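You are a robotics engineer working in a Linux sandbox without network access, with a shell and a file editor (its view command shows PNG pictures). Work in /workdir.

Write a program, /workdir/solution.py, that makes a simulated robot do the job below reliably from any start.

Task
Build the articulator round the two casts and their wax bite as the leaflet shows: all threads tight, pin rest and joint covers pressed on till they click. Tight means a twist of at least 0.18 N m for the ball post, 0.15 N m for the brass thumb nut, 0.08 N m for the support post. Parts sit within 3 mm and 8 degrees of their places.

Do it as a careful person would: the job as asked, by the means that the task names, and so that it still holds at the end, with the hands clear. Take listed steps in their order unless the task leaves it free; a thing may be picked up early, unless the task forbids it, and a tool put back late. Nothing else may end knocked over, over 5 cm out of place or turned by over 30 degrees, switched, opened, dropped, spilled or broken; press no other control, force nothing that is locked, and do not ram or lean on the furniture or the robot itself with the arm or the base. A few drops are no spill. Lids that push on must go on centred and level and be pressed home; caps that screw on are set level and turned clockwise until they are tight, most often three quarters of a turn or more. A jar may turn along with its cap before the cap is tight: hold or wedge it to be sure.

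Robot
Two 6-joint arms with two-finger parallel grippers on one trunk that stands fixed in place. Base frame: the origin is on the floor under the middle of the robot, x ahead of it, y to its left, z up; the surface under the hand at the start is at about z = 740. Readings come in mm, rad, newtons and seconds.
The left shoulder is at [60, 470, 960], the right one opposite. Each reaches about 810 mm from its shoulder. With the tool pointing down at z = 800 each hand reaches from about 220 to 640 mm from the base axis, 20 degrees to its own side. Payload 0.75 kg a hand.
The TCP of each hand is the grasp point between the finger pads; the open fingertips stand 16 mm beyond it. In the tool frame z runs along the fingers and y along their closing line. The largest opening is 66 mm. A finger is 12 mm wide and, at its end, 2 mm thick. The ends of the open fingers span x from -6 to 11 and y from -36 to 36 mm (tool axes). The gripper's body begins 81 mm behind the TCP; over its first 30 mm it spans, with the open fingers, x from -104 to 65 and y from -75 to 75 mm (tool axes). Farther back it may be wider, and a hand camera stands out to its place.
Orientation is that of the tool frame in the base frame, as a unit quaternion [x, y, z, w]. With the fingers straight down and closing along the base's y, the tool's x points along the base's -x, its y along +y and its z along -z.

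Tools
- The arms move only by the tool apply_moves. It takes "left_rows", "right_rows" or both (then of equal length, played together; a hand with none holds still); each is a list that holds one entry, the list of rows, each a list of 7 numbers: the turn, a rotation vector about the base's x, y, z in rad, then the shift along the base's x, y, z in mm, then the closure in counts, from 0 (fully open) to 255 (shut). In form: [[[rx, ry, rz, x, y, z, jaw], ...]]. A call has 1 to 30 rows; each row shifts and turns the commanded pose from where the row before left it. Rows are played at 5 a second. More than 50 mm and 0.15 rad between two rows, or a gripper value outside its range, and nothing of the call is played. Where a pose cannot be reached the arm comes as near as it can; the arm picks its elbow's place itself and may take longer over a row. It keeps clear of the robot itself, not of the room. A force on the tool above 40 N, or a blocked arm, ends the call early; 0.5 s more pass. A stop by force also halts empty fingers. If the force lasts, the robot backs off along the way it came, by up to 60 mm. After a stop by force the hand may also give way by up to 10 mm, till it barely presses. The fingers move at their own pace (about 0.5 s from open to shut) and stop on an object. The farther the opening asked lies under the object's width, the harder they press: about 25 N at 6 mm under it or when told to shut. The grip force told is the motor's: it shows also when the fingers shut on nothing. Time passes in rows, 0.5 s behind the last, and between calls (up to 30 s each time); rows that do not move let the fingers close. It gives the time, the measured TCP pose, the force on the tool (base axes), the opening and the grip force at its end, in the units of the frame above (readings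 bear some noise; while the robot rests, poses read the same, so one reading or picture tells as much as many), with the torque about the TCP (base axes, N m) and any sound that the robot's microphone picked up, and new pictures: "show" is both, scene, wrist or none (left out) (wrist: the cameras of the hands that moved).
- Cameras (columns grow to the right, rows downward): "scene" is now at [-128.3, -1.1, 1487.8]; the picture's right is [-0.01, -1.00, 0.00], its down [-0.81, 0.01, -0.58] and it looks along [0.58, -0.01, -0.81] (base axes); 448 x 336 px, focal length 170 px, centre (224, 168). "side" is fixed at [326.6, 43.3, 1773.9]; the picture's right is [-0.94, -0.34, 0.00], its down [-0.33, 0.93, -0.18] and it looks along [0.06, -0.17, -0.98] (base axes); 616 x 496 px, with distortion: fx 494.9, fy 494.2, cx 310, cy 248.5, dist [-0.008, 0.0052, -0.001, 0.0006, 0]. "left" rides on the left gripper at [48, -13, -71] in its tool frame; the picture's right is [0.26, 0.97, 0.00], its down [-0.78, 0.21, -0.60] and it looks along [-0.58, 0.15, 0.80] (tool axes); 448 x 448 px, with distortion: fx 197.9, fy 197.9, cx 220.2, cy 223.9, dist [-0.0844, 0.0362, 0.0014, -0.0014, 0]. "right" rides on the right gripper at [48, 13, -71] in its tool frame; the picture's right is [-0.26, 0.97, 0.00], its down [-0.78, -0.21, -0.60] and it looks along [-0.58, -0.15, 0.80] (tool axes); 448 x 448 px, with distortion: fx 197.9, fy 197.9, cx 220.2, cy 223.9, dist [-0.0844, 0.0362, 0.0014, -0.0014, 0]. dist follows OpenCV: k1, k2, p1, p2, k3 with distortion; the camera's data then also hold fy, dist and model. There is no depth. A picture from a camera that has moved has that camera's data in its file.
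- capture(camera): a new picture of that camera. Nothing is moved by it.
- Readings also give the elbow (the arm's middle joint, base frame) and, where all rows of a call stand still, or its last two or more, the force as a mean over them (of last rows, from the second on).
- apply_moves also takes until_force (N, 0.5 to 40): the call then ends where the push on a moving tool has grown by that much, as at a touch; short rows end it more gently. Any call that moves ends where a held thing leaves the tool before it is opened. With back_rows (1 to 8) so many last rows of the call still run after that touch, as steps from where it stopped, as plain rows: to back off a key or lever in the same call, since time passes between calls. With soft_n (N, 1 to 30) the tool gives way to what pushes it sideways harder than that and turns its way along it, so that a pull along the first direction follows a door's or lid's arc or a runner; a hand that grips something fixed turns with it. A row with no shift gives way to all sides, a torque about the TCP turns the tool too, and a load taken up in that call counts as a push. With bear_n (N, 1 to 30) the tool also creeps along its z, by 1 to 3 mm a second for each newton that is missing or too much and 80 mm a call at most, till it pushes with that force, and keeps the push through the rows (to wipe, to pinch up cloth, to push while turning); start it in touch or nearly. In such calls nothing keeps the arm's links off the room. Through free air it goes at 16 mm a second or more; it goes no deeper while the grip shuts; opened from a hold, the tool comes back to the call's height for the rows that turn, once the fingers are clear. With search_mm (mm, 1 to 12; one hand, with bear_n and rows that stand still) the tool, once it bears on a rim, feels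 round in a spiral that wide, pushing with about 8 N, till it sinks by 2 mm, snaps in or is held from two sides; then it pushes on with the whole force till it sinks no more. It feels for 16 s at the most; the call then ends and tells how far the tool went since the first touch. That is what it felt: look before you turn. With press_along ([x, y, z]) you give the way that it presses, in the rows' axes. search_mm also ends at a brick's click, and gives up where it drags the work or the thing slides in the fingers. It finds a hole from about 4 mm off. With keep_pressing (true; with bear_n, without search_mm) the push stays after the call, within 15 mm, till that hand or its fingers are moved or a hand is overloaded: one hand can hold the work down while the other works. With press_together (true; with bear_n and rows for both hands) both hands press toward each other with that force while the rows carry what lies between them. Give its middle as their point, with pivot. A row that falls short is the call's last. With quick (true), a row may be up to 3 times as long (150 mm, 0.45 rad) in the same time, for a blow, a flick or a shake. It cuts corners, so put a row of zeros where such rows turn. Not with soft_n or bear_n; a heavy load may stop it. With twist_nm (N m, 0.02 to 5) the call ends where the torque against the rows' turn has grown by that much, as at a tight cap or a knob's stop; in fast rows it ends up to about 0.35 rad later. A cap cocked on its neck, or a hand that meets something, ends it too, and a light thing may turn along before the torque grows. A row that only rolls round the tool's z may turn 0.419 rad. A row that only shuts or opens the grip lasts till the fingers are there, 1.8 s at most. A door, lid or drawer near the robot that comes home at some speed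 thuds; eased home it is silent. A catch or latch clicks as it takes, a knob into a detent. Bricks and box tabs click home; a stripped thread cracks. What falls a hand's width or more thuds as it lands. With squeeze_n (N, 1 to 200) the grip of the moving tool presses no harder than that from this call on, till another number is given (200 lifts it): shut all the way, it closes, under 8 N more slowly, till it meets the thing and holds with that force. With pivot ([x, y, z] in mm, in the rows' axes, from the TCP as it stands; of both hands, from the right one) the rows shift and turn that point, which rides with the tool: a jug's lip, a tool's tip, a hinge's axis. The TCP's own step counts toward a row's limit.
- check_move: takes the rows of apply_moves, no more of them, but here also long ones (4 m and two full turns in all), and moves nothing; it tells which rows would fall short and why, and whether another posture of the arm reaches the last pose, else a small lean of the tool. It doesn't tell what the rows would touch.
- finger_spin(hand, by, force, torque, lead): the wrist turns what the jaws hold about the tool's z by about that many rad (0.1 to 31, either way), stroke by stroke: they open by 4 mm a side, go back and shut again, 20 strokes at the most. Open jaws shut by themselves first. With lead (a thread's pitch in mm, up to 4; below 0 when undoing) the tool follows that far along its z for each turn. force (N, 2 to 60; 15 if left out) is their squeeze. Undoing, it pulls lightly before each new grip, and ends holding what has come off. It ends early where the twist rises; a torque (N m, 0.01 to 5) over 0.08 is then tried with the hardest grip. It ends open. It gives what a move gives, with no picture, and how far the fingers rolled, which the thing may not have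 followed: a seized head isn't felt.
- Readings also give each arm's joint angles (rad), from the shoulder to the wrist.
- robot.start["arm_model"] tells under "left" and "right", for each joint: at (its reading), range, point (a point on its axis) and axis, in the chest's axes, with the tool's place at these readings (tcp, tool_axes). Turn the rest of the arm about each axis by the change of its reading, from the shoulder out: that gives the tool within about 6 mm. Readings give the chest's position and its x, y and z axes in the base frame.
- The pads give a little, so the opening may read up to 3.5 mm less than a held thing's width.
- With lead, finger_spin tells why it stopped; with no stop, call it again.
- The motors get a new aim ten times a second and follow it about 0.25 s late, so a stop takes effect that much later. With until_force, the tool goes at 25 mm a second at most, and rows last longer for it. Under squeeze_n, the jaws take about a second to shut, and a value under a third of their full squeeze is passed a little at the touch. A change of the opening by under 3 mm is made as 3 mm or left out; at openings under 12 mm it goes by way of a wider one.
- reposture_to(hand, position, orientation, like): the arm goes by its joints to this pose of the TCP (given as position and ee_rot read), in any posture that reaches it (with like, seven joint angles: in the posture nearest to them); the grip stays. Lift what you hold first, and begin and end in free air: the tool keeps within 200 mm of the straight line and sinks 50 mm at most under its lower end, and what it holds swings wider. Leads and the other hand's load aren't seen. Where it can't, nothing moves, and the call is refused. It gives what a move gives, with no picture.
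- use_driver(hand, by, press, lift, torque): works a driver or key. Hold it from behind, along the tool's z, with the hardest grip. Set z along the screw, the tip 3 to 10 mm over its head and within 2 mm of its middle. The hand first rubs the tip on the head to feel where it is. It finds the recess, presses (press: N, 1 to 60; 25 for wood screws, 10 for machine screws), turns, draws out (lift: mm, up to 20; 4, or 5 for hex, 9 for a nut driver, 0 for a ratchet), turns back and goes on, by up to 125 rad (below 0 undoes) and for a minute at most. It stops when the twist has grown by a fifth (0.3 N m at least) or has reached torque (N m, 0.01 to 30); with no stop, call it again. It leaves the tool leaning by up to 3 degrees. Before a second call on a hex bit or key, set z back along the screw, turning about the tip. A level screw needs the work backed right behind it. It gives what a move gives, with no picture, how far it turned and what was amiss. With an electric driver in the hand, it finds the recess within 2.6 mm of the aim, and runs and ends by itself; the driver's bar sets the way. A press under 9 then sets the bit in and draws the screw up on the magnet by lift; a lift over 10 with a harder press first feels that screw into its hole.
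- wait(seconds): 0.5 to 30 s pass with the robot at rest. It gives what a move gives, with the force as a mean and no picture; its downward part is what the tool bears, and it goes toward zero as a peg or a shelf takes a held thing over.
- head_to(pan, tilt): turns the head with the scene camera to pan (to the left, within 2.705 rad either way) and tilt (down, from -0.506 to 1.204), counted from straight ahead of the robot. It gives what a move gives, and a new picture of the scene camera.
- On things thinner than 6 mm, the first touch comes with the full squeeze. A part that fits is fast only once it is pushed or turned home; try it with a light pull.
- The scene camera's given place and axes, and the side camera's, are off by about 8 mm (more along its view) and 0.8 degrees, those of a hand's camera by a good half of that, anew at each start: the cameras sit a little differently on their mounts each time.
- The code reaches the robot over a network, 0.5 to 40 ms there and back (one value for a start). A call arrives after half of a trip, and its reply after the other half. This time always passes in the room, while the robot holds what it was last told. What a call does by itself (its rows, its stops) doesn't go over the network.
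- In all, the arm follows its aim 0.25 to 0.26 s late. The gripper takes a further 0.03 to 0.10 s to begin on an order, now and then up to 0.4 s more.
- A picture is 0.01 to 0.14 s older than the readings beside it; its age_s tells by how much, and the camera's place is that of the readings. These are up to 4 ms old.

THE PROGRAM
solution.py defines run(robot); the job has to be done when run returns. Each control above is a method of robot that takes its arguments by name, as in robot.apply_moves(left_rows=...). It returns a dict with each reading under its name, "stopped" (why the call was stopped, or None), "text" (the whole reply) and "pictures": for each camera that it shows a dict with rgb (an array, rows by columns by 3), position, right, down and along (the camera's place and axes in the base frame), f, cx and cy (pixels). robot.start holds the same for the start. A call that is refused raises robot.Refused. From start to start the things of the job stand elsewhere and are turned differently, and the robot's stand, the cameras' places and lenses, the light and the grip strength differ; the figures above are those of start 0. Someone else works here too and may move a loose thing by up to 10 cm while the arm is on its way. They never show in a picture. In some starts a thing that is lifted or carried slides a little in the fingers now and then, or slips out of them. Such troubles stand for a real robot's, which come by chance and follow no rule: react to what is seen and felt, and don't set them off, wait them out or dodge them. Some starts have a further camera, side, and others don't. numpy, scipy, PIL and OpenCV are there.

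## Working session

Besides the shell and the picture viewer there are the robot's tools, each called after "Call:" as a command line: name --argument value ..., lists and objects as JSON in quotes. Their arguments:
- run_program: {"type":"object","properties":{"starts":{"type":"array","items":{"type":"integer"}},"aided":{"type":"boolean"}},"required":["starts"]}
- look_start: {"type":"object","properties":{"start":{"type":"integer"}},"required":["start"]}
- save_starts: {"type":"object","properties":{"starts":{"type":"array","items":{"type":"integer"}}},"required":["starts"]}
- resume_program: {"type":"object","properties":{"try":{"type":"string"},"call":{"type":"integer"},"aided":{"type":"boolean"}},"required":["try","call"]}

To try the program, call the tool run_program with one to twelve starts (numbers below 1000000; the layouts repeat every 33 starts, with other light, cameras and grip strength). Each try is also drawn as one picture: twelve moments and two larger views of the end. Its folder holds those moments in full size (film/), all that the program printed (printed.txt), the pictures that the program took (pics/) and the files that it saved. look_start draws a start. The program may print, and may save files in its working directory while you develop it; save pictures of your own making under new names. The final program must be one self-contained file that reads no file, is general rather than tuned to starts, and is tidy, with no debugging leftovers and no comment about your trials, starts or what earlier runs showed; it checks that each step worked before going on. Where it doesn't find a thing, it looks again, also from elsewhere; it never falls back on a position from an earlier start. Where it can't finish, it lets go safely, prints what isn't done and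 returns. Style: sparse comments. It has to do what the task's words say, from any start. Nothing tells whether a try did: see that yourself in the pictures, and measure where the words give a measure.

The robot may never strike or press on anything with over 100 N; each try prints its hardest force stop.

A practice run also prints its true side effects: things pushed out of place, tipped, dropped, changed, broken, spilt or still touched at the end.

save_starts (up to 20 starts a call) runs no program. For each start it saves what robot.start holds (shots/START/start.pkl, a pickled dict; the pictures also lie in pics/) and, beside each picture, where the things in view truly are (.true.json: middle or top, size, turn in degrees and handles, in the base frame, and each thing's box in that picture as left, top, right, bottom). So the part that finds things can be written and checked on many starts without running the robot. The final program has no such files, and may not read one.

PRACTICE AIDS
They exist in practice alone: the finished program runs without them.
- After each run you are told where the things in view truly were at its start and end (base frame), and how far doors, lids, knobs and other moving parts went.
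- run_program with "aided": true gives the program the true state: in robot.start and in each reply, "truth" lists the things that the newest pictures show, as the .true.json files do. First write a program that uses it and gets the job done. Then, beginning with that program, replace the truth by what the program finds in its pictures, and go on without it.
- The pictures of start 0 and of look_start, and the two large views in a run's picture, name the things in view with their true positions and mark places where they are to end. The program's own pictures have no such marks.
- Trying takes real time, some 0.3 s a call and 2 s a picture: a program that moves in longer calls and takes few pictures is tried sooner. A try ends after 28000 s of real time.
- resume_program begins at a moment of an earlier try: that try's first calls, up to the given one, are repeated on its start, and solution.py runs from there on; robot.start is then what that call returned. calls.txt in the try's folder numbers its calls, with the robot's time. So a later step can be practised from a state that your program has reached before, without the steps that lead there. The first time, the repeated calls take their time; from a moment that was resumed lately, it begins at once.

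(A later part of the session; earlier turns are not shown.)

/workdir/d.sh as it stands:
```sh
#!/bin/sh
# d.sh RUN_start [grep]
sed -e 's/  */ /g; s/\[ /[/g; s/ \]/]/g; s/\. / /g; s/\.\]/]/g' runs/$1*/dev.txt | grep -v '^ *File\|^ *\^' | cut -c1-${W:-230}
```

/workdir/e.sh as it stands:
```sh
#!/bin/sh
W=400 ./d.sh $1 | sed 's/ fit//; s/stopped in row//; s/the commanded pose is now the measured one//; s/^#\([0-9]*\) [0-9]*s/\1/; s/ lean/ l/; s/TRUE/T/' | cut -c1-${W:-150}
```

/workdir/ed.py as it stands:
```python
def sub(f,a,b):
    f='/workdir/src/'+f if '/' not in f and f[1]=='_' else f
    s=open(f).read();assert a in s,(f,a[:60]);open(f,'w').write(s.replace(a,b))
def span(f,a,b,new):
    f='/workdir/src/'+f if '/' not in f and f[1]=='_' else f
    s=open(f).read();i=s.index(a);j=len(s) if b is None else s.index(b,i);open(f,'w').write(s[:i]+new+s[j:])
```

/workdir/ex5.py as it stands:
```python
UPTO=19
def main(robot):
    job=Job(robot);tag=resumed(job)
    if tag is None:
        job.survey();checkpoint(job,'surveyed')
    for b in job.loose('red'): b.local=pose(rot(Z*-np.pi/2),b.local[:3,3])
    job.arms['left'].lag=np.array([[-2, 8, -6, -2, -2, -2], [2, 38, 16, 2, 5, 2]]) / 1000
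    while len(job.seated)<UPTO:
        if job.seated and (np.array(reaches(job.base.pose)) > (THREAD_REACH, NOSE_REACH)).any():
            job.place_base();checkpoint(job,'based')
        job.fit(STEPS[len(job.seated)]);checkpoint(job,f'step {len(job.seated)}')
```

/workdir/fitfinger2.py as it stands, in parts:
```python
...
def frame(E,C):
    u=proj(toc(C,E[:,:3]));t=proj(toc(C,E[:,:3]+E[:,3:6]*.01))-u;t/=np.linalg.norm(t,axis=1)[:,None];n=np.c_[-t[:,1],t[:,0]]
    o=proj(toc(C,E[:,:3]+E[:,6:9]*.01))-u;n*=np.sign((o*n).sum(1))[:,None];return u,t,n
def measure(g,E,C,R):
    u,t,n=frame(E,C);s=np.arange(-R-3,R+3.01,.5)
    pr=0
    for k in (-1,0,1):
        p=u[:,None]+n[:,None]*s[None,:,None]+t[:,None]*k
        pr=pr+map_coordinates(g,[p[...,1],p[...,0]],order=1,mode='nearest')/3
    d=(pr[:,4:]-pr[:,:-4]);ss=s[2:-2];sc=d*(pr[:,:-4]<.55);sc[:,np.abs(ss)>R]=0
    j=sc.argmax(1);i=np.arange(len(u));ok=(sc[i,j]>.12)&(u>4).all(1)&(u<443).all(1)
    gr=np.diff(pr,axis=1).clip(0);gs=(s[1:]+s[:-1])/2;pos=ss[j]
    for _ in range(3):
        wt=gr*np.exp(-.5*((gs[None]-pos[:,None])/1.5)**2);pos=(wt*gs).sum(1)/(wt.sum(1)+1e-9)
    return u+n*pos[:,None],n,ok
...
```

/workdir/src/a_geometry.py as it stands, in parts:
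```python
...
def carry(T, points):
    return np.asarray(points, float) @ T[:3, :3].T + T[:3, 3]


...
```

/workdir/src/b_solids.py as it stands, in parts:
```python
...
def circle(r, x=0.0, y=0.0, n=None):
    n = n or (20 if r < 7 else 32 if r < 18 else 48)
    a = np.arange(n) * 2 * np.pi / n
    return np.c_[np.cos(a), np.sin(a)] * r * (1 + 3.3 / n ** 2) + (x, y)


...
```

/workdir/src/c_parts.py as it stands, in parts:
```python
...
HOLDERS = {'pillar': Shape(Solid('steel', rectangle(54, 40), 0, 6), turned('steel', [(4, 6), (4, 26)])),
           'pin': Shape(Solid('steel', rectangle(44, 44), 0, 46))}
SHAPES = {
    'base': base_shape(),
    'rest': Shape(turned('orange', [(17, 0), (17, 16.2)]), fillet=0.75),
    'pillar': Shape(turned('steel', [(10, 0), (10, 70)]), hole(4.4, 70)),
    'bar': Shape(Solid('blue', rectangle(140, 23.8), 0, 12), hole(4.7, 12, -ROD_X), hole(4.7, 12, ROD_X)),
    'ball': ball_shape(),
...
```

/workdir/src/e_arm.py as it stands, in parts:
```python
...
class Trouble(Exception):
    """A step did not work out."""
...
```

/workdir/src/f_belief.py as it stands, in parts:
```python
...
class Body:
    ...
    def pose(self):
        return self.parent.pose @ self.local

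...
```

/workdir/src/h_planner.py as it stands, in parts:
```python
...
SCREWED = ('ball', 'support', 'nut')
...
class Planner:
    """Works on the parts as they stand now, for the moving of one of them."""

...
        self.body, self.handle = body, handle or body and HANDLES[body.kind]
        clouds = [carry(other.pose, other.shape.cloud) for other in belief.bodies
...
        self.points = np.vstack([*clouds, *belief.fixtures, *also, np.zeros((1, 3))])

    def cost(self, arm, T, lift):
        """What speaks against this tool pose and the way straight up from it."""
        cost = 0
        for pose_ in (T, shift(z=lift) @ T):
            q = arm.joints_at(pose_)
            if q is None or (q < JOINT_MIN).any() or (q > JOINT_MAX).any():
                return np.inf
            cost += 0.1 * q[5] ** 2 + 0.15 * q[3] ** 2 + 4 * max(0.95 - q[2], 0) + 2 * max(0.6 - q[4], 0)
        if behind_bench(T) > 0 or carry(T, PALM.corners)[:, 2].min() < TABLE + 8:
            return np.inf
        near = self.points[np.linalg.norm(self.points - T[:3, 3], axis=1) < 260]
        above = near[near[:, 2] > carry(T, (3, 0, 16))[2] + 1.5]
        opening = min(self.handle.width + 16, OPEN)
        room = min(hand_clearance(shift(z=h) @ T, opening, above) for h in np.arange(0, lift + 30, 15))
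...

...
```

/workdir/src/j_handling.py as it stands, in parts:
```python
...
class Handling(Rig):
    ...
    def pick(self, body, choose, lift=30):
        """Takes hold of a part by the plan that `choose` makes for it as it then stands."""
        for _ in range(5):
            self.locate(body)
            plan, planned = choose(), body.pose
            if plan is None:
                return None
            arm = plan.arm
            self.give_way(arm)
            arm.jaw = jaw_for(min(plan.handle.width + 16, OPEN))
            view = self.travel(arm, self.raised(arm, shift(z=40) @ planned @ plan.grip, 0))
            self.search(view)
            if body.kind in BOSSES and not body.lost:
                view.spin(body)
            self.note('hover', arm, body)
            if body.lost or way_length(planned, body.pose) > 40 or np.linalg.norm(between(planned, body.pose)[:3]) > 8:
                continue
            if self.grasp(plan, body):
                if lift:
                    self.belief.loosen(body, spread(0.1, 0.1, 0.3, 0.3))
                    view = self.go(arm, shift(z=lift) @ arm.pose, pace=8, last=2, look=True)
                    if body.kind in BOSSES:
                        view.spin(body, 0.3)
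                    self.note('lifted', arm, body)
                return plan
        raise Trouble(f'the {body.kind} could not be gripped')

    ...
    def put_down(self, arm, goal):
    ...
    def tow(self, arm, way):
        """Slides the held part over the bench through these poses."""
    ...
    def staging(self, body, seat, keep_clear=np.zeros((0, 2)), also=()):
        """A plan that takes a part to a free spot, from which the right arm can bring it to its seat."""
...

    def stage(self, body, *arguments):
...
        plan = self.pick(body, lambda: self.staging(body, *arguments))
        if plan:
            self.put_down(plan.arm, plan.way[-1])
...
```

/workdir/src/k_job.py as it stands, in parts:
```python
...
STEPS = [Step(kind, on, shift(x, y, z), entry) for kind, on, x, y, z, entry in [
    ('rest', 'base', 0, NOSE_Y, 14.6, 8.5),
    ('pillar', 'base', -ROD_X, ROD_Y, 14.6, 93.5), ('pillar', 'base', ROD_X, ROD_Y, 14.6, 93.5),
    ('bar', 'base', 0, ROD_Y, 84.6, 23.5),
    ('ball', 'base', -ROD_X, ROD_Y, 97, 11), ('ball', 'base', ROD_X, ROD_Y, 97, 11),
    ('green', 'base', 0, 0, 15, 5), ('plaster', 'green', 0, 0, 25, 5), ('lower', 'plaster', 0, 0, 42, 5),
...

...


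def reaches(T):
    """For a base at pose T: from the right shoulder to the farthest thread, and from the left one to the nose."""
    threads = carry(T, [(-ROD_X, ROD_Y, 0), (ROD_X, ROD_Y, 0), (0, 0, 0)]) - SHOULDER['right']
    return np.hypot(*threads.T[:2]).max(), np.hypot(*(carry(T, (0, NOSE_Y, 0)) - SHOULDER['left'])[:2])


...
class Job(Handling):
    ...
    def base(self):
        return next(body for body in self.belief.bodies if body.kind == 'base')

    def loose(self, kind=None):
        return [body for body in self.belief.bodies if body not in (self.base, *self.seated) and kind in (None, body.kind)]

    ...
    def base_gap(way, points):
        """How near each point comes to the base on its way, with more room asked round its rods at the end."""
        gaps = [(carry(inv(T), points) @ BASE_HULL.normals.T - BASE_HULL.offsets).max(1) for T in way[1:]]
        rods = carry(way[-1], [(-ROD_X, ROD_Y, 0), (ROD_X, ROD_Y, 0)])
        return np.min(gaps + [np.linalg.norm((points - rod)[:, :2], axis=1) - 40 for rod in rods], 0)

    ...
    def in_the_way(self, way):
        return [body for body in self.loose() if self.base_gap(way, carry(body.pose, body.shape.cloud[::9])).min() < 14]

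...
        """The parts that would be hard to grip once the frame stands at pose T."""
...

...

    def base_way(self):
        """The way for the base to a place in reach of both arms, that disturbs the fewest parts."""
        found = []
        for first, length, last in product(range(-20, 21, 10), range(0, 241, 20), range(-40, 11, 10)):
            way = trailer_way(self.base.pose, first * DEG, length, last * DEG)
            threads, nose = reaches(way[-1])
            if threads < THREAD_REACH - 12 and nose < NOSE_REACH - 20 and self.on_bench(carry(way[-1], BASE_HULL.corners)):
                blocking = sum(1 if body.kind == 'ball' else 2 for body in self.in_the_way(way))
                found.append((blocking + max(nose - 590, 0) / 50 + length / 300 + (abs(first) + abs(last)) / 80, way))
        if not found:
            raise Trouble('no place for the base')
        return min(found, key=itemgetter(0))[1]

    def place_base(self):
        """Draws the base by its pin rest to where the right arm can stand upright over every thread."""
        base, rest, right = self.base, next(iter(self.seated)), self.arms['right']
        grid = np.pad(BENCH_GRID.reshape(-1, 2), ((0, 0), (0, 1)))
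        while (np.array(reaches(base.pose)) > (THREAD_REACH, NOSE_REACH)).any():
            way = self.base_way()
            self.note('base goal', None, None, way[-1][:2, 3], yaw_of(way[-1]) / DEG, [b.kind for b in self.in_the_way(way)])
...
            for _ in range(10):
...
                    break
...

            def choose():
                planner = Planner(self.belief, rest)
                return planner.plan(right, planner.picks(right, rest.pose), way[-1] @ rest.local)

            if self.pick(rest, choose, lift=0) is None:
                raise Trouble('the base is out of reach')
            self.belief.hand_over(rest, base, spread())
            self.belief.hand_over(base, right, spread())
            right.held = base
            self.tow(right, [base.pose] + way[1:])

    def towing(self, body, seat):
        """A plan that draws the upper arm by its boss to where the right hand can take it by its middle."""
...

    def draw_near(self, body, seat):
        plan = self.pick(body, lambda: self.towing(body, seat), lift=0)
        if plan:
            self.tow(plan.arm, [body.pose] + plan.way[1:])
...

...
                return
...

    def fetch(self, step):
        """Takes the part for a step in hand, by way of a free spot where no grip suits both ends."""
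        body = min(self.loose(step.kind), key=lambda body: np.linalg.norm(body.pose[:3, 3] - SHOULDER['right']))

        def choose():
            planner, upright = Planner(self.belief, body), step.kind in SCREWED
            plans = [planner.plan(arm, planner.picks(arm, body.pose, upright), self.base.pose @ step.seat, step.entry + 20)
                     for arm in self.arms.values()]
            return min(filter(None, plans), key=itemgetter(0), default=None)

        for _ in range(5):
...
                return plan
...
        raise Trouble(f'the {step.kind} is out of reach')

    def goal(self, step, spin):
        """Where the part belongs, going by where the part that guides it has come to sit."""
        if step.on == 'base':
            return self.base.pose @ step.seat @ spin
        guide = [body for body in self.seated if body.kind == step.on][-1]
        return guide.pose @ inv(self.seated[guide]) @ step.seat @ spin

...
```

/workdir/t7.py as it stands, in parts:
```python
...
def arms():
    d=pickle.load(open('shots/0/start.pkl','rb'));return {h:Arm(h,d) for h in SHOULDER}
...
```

```bash
cd /workdir; python - <<'E'
from ed import *
sub('h_planner.py',"return np.inf if room < 3 else cost + 12 / room","return np.inf if room < 1.5 else cost + 12 / room")
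sub('k_job.py',"""            while blocking := self.in_the_way(way):
                seat = way[-1] @ next(step.seat for step in STEPS if step.kind == blocking[0].kind)
                self.stage(blocking[0], seat, grid[self.base_gap(way, grid) < 14, :2], [carry(way[-1], base.shape.cloud)])
""","""            frame = [carry(way[-1] @ step.seat, SHAPES[step.kind].cloud) for step in STEPS[:6]]
            frame.append(carry(way[-1], base.shape.cloud))
            for _ in range(10):
                blocking = self.in_the_way(way) or self.walled_in(frame, way[-1])
                if not blocking:
                    break
                self.stage(blocking[0], way[-1] @ seat_of(blocking[0]), grid[self.base_gap(way, grid) < 14, :2], frame)
""")
sub('k_job.py',"    def base_way(self):","""    def walled_in(self, frame, T):
        \"\"\"The parts that would be hard to grip once the frame stands at pose T.\"\"\"
        def cost(body, also):
            picks = Planner(self.belief, body, also=also, skip=self.belief.bodies).picks(self.arms['right'], body.pose, body.kind in SCREWED)
            return min((pick[0] for pick in picks), default=99)

        near = [body for body in self.loose() if np.linalg.norm((body.pose - T)[:2, 3]) < 240 and body.kind != 'arm']
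        return [body for body in near if cost(body, frame) > cost(body, []) + 3.5]

    def base_way(self):""")
sub('h_planner.py',"def __init__(self, belief, body, handle=None, also=()):","def __init__(self, belief, body, handle=None, also=(), skip=()):")
sub('h_planner.py',"if other is not body and not isinstance(other.parent, Arm)]","if other not in (body, *skip) and not isinstance(other.parent, Arm)]")
sub('k_job.py',"def reaches(T):","""def seat_of(body):
    return next(step.seat for step in STEPS if step.kind == body.kind)


def reaches(T):""")
span('j_handling.py','    def stage(self',None,'''    def stage(self, body, *arguments):
        """Takes a part to a free spot. Tells whether it could."""
        plan = self.pick(body, lambda: self.staging(body, *arguments))
        if plan:
            self.put_down(plan.arm, plan.way[-1])
        return bool(plan)
''')
span('k_job.py','    def draw_near(self','    def fetch(self','''    def draw_near(self, body, seat):
        plan = self.pick(body, lambda: self.towing(body, seat), lift=0)
        if plan:
            self.tow(plan.arm, [body.pose] + plan.way[1:])
        return bool(plan)

    def make_room(self, body, keep_clear=np.zeros((0, 2)), also=()):
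        """Takes away the nearest neighbour of a part that the fingers can't get at."""
        middle = body.pose[:3, 3]
        around = np.vstack([keep_clear, circle(60, *middle[:2]), circle(35, *middle[:2])])
        for other in sorted(self.loose(), key=lambda other: np.linalg.norm(other.pose[:3, 3] - middle))[1:4]:
            if other.kind not in HOLDERS and self.stage(other, self.base.pose @ seat_of(other), around, also):
                return
        raise Trouble(f'the {body.kind} cannot be got at')

''')
span('k_job.py',"        for _ in range(3):\n            plan = self.pick(body, choose","    def goal(self",'''        for _ in range(5):
            if plan := self.pick(body, choose, lift=60 if step.kind == 'pin' else 45):
                return plan
            seat = self.base.pose @ step.seat
            if not (step.kind == 'arm' and self.draw_near(body, seat) or self.stage(body, seat)):
                self.make_room(body)
        raise Trouble(f'the {step.kind} is out of reach')

''')
sub('k_job.py',"""                self.stage(blocking[0], way[-1] @ seat_of(blocking[0]), grid[self.base_gap(way, grid) < 14, :2], frame)
""","""                keep_clear = grid[self.base_gap(way, grid) < 14, :2]
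                if not self.stage(blocking[0], way[-1] @ seat_of(blocking[0]), keep_clear, frame):
                    self.make_room(blocking[0], keep_clear, frame)
""")
E
sh mk.sh ex5.py; export OMP_NUM_THREADS=1; (timeout 570 python t8.py $(seq 0 2 32) > o1 2>&1 &  timeout 570 python t8.py $(seq 1 2 31) > o2 2>&1; wait); cat o1 o2 | sort -n | sed 's/ pil.*arm:l[0-9]*~/ ../; s/pin.*//' | cut -c1-100 | tr '\n' '|'
```

```text
0 7s [544 592]  bar:r18>>>~ .. arm:r33 |1 8s [547 636] >>~ .. arm:r18 |2 9s [498 600] >>>~ .. |3 6s [535 643] >~ .. |4 8s [538 651] >>>~ .. |5 8s [551 601] >>~ .. arm:r26 |6 7s [504 600] >>~ pil:l40> pil:r18 bar:r18 pla:r26 arm:r33~ |7 6s [534 606] >~ .. arm:r18 |8 8s [538 609] >~ .. arm:r26 |9 6s [534 654] >~ .. |10 7s [522 659] >~ pil:l40> pil:r18 bar:l10> bar:r18 arm:r40~ |11 8s [546 638] >>~ .. arm:r26 |12 8s [543 627] >>~ .. |13 6s [548 625] >~ .. arm:r26 |14 6s [544 591]  bar:l0>>>~ pil:l40> bar:r18 arm:l33 |15 6s [536 612] >>~ .. arm:r18 |16 6s [545 568] >>>~ pil:l33 pil:l46 bar:r26 arm:r46~ arm:r18 |17 7s [552 630] >>~ .. arm:r18 |18 8s [536 654] >>~ .. |19 8s [544 607] >> cov:r18>~ .. |20 5s [525 585] >>~ pil:l46 pil:l46 bar:r18 red:r18 arm:r33~ |21 6s [552 652] >~ .. |22 7s [547 602] >>~ .. arm:r18 |23 10s [515 627] >>>~> .. |24 7s [542 590] >>~ .. arm:r18 |25 7s [544 593] >~ .. arm:r18 |26 7s [551 653] >>~ .. |27 5s [548 583] >>~ .. arm:r26 |28 6s [552 570] >>~ .. arm:r26 |29 4s [516 587] >>~ pil:l33 pil:l46 bar:r18 arm:l33 |30 8s [550 625] >>~ .. arm:r18 |31 8s [547 622] >>~ .. |32 8s [538 595] >>~ .. arm:r18 |
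```

Call:
resume_program --try "020_start8" --call 465 --aided true

```text
start 8: the program ran to its end; ended at 1980 s after 289 calls; force stops 0; side effects: none; picture: runs/021_start8/film.png
truly, at the start (base frame, mm): articulator base middle [506.0, -162.0, 794.0], turned -95.0 degrees; pillar middle [528.0, 185.0, 781.0], turned -90.0 degrees; pillar middle [476.0, 185.0, 781.0], turned -90.0 degrees; cross bar middle [400.0, 37.0, 746.0], turned -106.0 degrees; green mounting plate middle [349.0, -412.0, 747.0], turned -80.0 degrees; plaster block middle [568.0, -308.0, 751.0], turned -88.0 degrees; lower cast middle [490.0, -389.0, 752.0], turned -77.0 degrees; wax bite middle [377.0, -301.0, 745.0], turned -56.0 degrees; upper cast middle [458.0, -298.0, 754.0], turned -88.0 degrees; plaster block middle [504.0, -504.0, 751.0], turned -99.0 degrees; red mounting plate middle [621.0, -436.0, 756.0], turned -88.0 degrees; upper arm middle [587.0, 63.0, 751.0], turned -90.0 degrees; guide pin middle [579.0, 186.0, 812.0], turned -90.0 degrees; ball post middle [475.0, 6.0, 758.0], turned -90.0 degrees; ball post middle [317.0, -133.0, 758.0], turned -89.0 degrees; pin rest middle [344.0, -205.0, 748.0], turned -102.0 degrees
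truly, at the end (base frame, mm): articulator base middle [386.0, -114.0, 794.0], turned -131.0 degrees; pillar middle [400.0, -200.0, 790.0], turned 179.0 degrees; pillar middle [473.0, -116.0, 790.0], turned -151.0 degrees; cross bar middle [435.0, -158.0, 831.0], turned -131.0 degrees; green mounting plate middle [387.0, -115.0, 762.0], turned -133.0 degrees; plaster block middle [388.0, -115.0, 844.0], turned -139.0 degrees; lower cast middle [387.0, -116.0, 794.0], turned -135.0 degrees; wax bite middle [384.0, -113.0, 807.0], turned -136.0 degrees; upper cast middle [387.0, -115.0, 823.0], turned -138.0 degrees; plaster block middle [387.0, -115.0, 776.0], turned -134.0 degrees; red mounting plate middle [388.0, -115.0, 866.0], turned -139.0 degrees; upper arm middle [389.0, -116.0, 871.0], turned -131.0 degrees; guide pin middle [342.0, -75.0, 837.0], turned -125.0 degrees; ball post middle [400.0, -199.0, 855.0], turned -123.0 degrees; ball post middle [472.0, -116.0, 855.0], turned -126.0 degrees; pin rest middle [341.0, -74.0, 763.0], turned -170.0 degrees
```

```bash
cd /workdir; ./e.sh 021 | grep -v ' aim \| shut \|regrip' | awk '/ over /{l=$0;next}{if(l)print l;l="";print}' | head -70
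```

```text
470 hover arm 0.77 W[591.1 65.5 740] y-90.4 t0.1 T[586.4 63 740.5] y-90 t0 l w36.0 l18 F[-2 1 3]
480 tow arm 0.81 W[395 31.7 742.3] y-49.3 t0.4 T[391.5 27.6 743.5] y-49 t0 l w19.0 l17 F[-4 10 -0]
486 hover arm 0.92 W[394.7 31.8 740.1] y-49.1 t0.2 T[391.5 27.6 740.5] y-49 t0 r w43.0 l18 F[2 2 3]
491 lifted arm 0.97 W[392.6 29.6 778.2] y-49.4 t0.9 T[389.5 25.6 777.5] y-49 t1 r w27.6 l17 F[4 4 -6]
498 over arm 0.93 B[0.6 -0.3 148] y0.1 t0.3 T[0.9 -0.7 145.5] y0 t1 r w27.6 l17 F[0 2 -6] 0.83 28.0 27.0
499 in arm 0.93 B[0.1 -0.7 141] y-0.0 t0.5 T[0.9 -0.7 138.5] y0 t1 r w27.6 l17 F[2 3 1] 0.79 21.01 18.5
500 in arm 0.93 B[-0.5 -1 136.8] y-0.0 t0.4 T[-0.6 -0.6 134.5] y0 t1 r w27.6 l17 F[1 2 2] 1.19 16.79 15.0
501 in arm 0.93 B[-0.6 -0.7 130.4] y-0.0 t0.4 T[-0.6 -0.6 127.5] y0 t1 r w27.6 l17 F[2 2 2] 0.98 10.37 9.0
502 in arm 0.93 B[-1.1 -0.8 122.7] y0.0 t0.5 T[-0.6 -0.6 120.5] y0 t1 r w27.6 l17 F[2 2 3] 1.42 2.66 1.0
503 in arm 0.93 B[-1.3 -0.1 122.1] y-0.1 t0.6 T[-1.2 0.1 120.5] y0 t0 r w27.6 l17 F[0 2 10] 1.39 2.09 -3.5
504 in arm 0.93 B[-0.9 0.2 126.8] y0.0 t0.2 T[-0.5 0.8 124.5] y0 t1 r w27.6 l18 F[-2 -1 -7] 0.97 6.76 6.09
506 over arm 0.95 B[-0.8 0.3 126.4] y-0.1 t0.5 T[-0.5 0.8 124.5] y0 t1 r w27.6 l18 F[7 8 -3] 1.03 6.4 7.09
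507 in arm 0.95 B[-1.4 0.4 121.8] y-0.3 t0.4 T[-1.2 0.1 120.5] y0 t0 r w27.6 l19 F[2 4 7] 1.78 1.76 -1.41
509 SEATED arm 0.91 B[-1 1.4 122.8] y-0.2 t1.9 T[-0.5 0.8 120.5] y0 t0 r w39.6 l19 F[-1 0 -4] 1.92 2.75
CHECKPOINT step 14 call 509
511 hover nut 0.59 W[416.8 -497.2 740.1] y2.3 t0.0 r w45.6 l1 F[1 -0 3]
518 lifted nut 0.56 W[420.3 -498.3 786] y1.0 t0.4 r w28.8 l0 F[-2 -1 -6]
522 over nut 0.85 B[0.1 2 146.4] y-168.0 t0.6 r w28.8 l1 F[1 -1 1] 0.69 15.85 17.0
523 in nut 0.85 B[-0.1 1.1 141.5] y-168.0 t0.5 r w28.8 l1 F[3 1 3] 0.3 11.02 8.5
524 in nut 0.85 B[-0.9 0.6 137.8] y-168.0 t0.5 r w28.8 l1 F[2 2 5] 1.03 7.31 5.0
525 in nut 0.85 B[-2.2 0.9 137.3] y-167.8 t0.8 r w28.8 l1 F[4 4 13] 2.05 6.78 1.0
526 in nut 0.85 B[0.3 0.6 141.1] y-168.0 t0.9 r w28.8 l1 F[-1 -1 -6] 0.91 10.59 10.78
528 over nut 0.73 B[-0.2 1 141.9] y-167.7 t0.5 r w28.8 l3 F[7 9 -1] 0.4 11.35 11.78
529 in nut 0.73 B[-1.5 1.4 137.3] y-167.9 t0.3 r w28.8 l3 F[1 2 8] 1.36 6.8 3.28
530 in nut 0.73 B[-0.2 0.4 140.7] y-168.1 t0.6 r w28.8 l3 F[1 0 -4] 0.98 10.16 10.8
532 over nut 0.69 B[-0.4 0.4 142.1] y-168.2 t1.0 r w28.8 l6 F[7 8 -1] 0.98 11.57 11.8
533 in nut 0.69 B[-2.3 -0.1 138.1] y-167.7 t0.8 r w28.8 l7 F[-2 -1 7] 2.59 7.57 3.3
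534 in nut 0.69 B[0.1 0.1 140.7] y-167.8 t0.8 r w28.8 l6 F[1 1 -6] 1.28 10.13 11.57
536 over nut 0.71 B[3.6 -1.9 147.4] y-166.3 t8.9 r w28.8 l14 F[5 5 -1] 0.67 11.7 12.57
537 in nut 0.71 B[2.1 -2.5 141.8] y-166.0 t9.5 r w28.8 l15 F[1 1 4] 0.95 6.12 4.07
538 stroke nut 0.71 B[2.7 -2.1 140.7] y-165.9 t9.3 r w28.3 l15 F[-8 -9 1] 2.43 0.01
543 stroke nut 0.71 B[2.6 -0.6 137.2] y-166.1 t1.9 r w28.6 l1 F[-0 -2 4] 0.03 0.06
544 stroke nut 0.71 B[2.6 -0.6 137.2] y-166.1 t1.9 r w28.6 l0 F[3 3 1] 2.62 0.05
551 stroke nut 0.84 B[1.8 -0.1 137.6] y-165.2 t1.6 r w28.3 l0 F[-3 -2 2] 0.03 0.03
552 stroke nut 0.84 B[1.8 -0.1 137.6] y-165.2 t1.6 r w28.3 l0 F[3 2 0] 2.61 0.07
559 stroke nut 0.79 B[1.7 0 136.3] y-165.2 t1.5 r w28.3 l0 F[-6 -4 0] 0.03 0.04
560 stroke nut 0.79 B[1.7 0 136.3] y-165.2 t1.5 r w28.3 l0 F[9 8 1] 2.63 0.01
566 stroke nut 0.73 B[1.6 0.1 135.2] y-165.1 t1.6 r w28.6 l0 F[-2 0 2] 0.03 0.03
567 stroke nut 0.73 B[1.6 0.1 135.2] y-165.1 t1.6 r w28.3 l0 F[3 3 -2] 2.64 -0.02
574 stroke nut 0.71 B[1.6 0.2 134.2] y-165.0 t1.6 r w28.6 l0 F[2 3 4] 0.02 0.02
575 stroke nut 0.71 B[1.6 0.2 134.2] y-165.0 t1.6 r w28.3 l0 F[9 8 1] 2.61 0.04
582 stroke nut 0.73 B[1.5 0.3 133.3] y-164.9 t1.6 r w28.3 l1 F[-0 0 5] 0.03 0.03
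583 stroke nut 0.73 B[1.5 0.3 133.3] y-164.9 t1.6 r w28.3 l0 F[7 6 2] 2.63 -0.02
589 stroke nut 0.81 B[1.5 0.4 132.3] y-164.9 t1.6 r w28.3 l0 F[-2 -1 4] 0.03 0.08
590 stroke nut 0.81 B[1.5 0.4 132.3] y-164.9 t1.6 r w28.3 l0 F[7 7 1] 2.62 0.05
 #597 apply_moves {'twist_nm': 0.08} STOP  9 (right hand): the torque grew by the amount asked;  []
597 stroke nut 0.79 B[1.4 0.4 131.1] y-164.7 t1.6 r w28.3 l0 F[3 3 3] -1.66 -0.15
612 tighten r w28.3 l0 F[2 2 9] [0 10.1 9.8 12.7 13.7 17.8 21.7 25.3]
614 SEATED nut 0.65 B[1.3 0.6 131.9] y-164.2 t1.8 r w40.3 l1 F[-1 0 -4] 0.16 0.25
CHECKPOINT step 15 call 614
615 hover support 0.74 W[580.8 -513.4 740] y-0.5 t0.1 r w34.3 l1 F[2 -0 3]
622 lifted support 0.84 W[582.1 -512.6 784.3] y-2.2 t0.1 r w16.8 l0 F[2 -1 -4]
626 over support 0.87 B[1 65.9 144.9] y-179.5 t0.3 r w16.8 l1 F[0 1 2] 0.6 13.34 14.0
627 in support 0.87 B[0.5 64.8 137.7] y-179.2 t0.1 r w16.8 l0 F[1 -0 3] 0.8 6.19 5.5
628 stroke support 0.87 B[0.5 65.3 136.6] y-179.2 t0.2 r w16.8 l0 F[11 9 1] 1.2 0.0
629 stroke support 0.87 B[0.5 65.3 136.6] y-179.2 t0.2 r w16.8 l0 F[11 8 1] 2.63 -0.01
635 stroke support 0.9 B[0.7 65.3 134.9] y-179.0 t0.6 r w16.8 l0 F[-4 -3 2] 0.02 0.01
636 stroke support 0.9 B[0.7 65.3 134.9] y-179.0 t0.6 r w16.8 l0 F[6 4 0] 2.63 -0.04
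641 stroke support 0.83 B[0.8 65.3 134.3] y-178.9 t0.7 r w17.0 l0 F[8 6 12] 0.02 -0.01
642 stroke support 0.83 B[0.8 65.3 134.3] y-178.9 t0.7 r w17.0 l0 F[4 4 0] 2.62 0.0
648 stroke support 0.83 B[0.9 65.3 133.4] y-179.1 t0.7 r w16.8 l0 F[-2 -1 3] 0.03 -0.0
649 stroke support 0.83 B[0.9 65.3 133.4] y-179.1 t0.7 r w16.8 l0 F[7 4 -2] 2.62 0.08
 #656 apply_moves {'twist_nm': 0.08} STOP  3 (right hand): the torque grew by the amount asked;  []
656 stroke support 0.84 B[1.1 65.3 132.5] y-179.5 t0.7 r w17.0 l0 F[1 2 -1] -2.55 -0.2
673 tighten r w17.0 l0 F[2 2 8] [0 8.9 8.2 8.9 5.6 14.2 7.1 6.6 7.5 11.2]
675 SEATED support 0.78 B[1.2 65.7 131.8] y-180.0 t0.6 r w29.0 l1 F[-2 -2 -5] 0.4 1.41
CHECKPOINT step 16 call 675
678 hover pin 0.84 W[584.8 187.9 746.2] y3.5 t0.7 T[579 186 746.5] y-90 t2 l w31.9 l34 F[1 -0 3]
682 lifted pin 0.89 W[581 187.4 799.4] y7.4 t1.0 T[578 185 798.5] y-89 t3 l w14.6 l33 F[0 1 -5]
686 over pin 0.71 B[0.7 -63.6 147] y103.9 t1.0 T[0.2 -60.3 144.5] y6 t2 l w14.6 l32 F[4 -10 -1] 0.68 113.73 115.0
```

```bash
cd /workdir; ./e.sh 021 | grep -v ' aim \| shut \|regrip' | awk '/ over /{l=$0;next}{if(l)print l;l="";print}' | tail -n +71 | cut -c1-130
```

```text
687 in pin 0.71 B[-0.1 -62.4 143.6] y104.5 t0.4 T[-1.2 -60.2 141.5] y6 t2 l w14.6 l33 F[4 -10 3] 0.75 110.31 106.5
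688 in pin 0.71 B[-0.2 -62.2 153.1] y104.5 t0.6 T[-0.5 -59.5 150.5] y6 t2 l w14.6 l32 F[-6 11 -4] 0.94 119.9 119.0
690 over pin 0.75 B[0.8 -63.1 146.9] y105.5 t0.8 T[0.2 -60.3 144.5] y6 t2 l w14.6 l32 F[-0 0 2] 0.41 113.69 115.0
691 in pin 0.75 B[2.7 -64.2 138.7] y104.2 t0.7 T[1.5 -61.8 136.5] y5 t1 l w14.6 l32 F[1 -0 2] 2.64 105.42 106.5
692 in pin 0.75 B[0.6 -63.5 134] y104.6 t0.8 T[0.1 -61.7 131.5] y6 t1 l w14.6 l32 F[0 -4 2] 0.57 100.72 103.0
693 in pin 0.75 B[0.3 -63.4 130] y104.7 t0.9 T[0.1 -61.7 127.5] y6 t1 l w14.6 l32 F[2 -3 3] 0.44 96.79 97.0
694 in pin 0.75 B[-0.1 -64.2 122.1] y104.7 t0.9 T[-0.7 -62.3 119.5] y6 t1 l w14.6 l32 F[2 -3 4] 1.25 88.86 89.0
695 in pin 0.75 B[0.3 -63.7 116] y104.7 t0.7 T[-0.7 -62.3 114.5] y6 t1 l w14.6 l32 F[0 -0 3] 0.73 82.76 81.0
696 in pin 0.75 B[0.1 -63.5 107.6] y104.6 t0.7 T[-0.7 -62.3 105.5] y6 t1 l w14.6 l32 F[0 -2 3] 0.54 74.32 73.0
697 in pin 0.75 B[0.2 -63.2 99] y104.8 t0.7 T[0.1 -61.7 97.5] y6 t1 l w14.6 l32 F[-0 -2 4] 0.21 65.77 65.0
698 in pin 0.75 B[-0.1 -62.8 92.5] y104.6 t0.5 T[-0.7 -62.3 90.5] y6 t1 l w14.6 l33 F[1 -2 3] 0.48 59.28 57.0
699 in pin 0.75 B[-0.6 -64.1 82.9] y104.6 t0.6 T[-1.4 -63 80.5] y6 t1 l w14.6 l32 F[1 -2 2] 1.33 49.63 49.0
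700 in pin 0.75 B[-0.5 -63.3 75.9] y104.6 t0.6 T[-1.3 -61.6 74.5] y6 t1 l w14.6 l32 F[1 -2 3] 0.75 42.69 41.0
701 in pin 0.75 B[-0.7 -63.2 66.5] y104.8 t0.7 T[-1.3 -61.6 64.5] y6 t1 l w14.6 l32 F[1 -1 3] 0.96 33.22 33.0
702 in pin 0.75 B[-0.8 -64.1 57.3] y104.7 t0.8 T[-0.7 -62.3 55.5] y6 t0 l w14.6 l32 F[-2 4 1] 1.37 24.08 25.0
703 in pin 0.75 B[-0.7 -63.6 51.6] y104.8 t0.6 T[-0.7 -62.3 50.5] y6 t1 l w14.6 l32 F[0 -1 2] 1.04 18.37 17.0
704 in pin 0.75 B[-0.7 -62.9 43] y104.8 t0.7 T[-0.6 -60.9 41.5] y6 t1 l w14.6 l32 F[0 -1 2] 0.91 9.72 9.0
705 in pin 0.75 B[-0.7 -62.8 34.7] y104.8 t0.7 T[-0.6 -60.9 33.5] y6 t1 l w14.6 l32 F[-0 -1 3] 0.99 1.48 1.0
707 SEATED pin 0.62 B[-1.1 -63.8 33.1] y105.5 t0.9 T[-0.6 -60.9 31.5] y6 t1 l w26.6 l32 F[-0 -1 -5] 1.31 -0.23
CHECKPOINT step 17 call 707
710 hover cover 0.86 W[561.1 -372.7 740.1] y2.3 t0.1 r w41.0 l0 F[-1 0 2]
715 lifted cover 0.89 W[561.6 -372.5 785.5] y1.7 t0.0 r w24.7 l0 F[-0 -1 -4]
717 over cover 0.82 B[-54 65.9 141.5] y179.1 t0.6 r w24.7 l0 F[0 -1 2] 0.32 10.65 11.0
718 in cover 0.82 B[-54.4 65.7 134.6] y179.5 t0.8 r w24.7 l0 F[4 4 8] 0.61 3.77 2.5
719 in cover 0.82 B[-55 65.8 134.8] y179.9 t0.9 r w24.7 l1 F[10 9 3] 1.1 3.94 -1.0
720 in cover 0.82 B[-55.9 65.9 148.1] y179.8 t0.7 r w24.7 l1 F[-2 -2 -4] 1.92 17.24 15.0
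723 over cover 0.88 B[-54.2 66.5 142] y179.4 t0.9 r w24.7 l2 F[9 8 -1] 0.4 11.07 11.0
724 in cover 0.88 B[-53.7 66.2 130.8] y179.4 t1.0 r w24.7 l2 F[4 3 6] 0.33 -0.08 2.5
 #730 apply_moves {} STOP None ['heard: snap']
733 SEATED cover 0.9 B[-53.7 65.9 130.6] y179.1 t0.5 r w45.4 l1 F[-0 0 -3] 0.53 -0.24
CHECKPOINT step 18 call 733
734 hover cover 0.86 W[634.5 -228.6 739.8] y-1.7 t0.2 r w41.3 l18 F[3 2 3]
738 lifted cover 0.92 W[634.2 -229.3 783.4] y-3.0 t0.2 r w24.7 l18 F[-3 -1 -4]
741 over cover 0.83 B[56.7 65.2 142] y134.5 t0.8 r w24.5 l18 F[1 0 4] 0.44 11.26 11.0
742 in cover 0.83 B[55.7 65.2 134.1] y134.6 t0.9 r w24.5 l18 F[2 0 3] 0.75 3.34 2.5
749 push cover 0.92 B[55.7 65.8 132.4] y134.4 t0.8 r w0.0 l0 F[5 3 16] 6 [0.4 0.7 0.1]
750 push cover 0.92 B[55.7 65.8 132.4] y134.4 t0.8 r w0.0 l0 F[3 4 19] 12 [0.1 0.1 -0.1]
 #751 apply_moves {} STOP None ['heard: snap']
751 push cover 0.92 B[55.7 65.8 132.4] y134.4 t0.8 r w0.0 l0 F[2 4 20] 17 [-0.1 0.3 -0.9]
754 SEATED cover 0.95 B[55.6 65.8 130.3] y134.4 t0.9 r w45.4 l0 F[-2 0 -3] 0.53 -0.6
CHECKPOINT step 19 call 754
```

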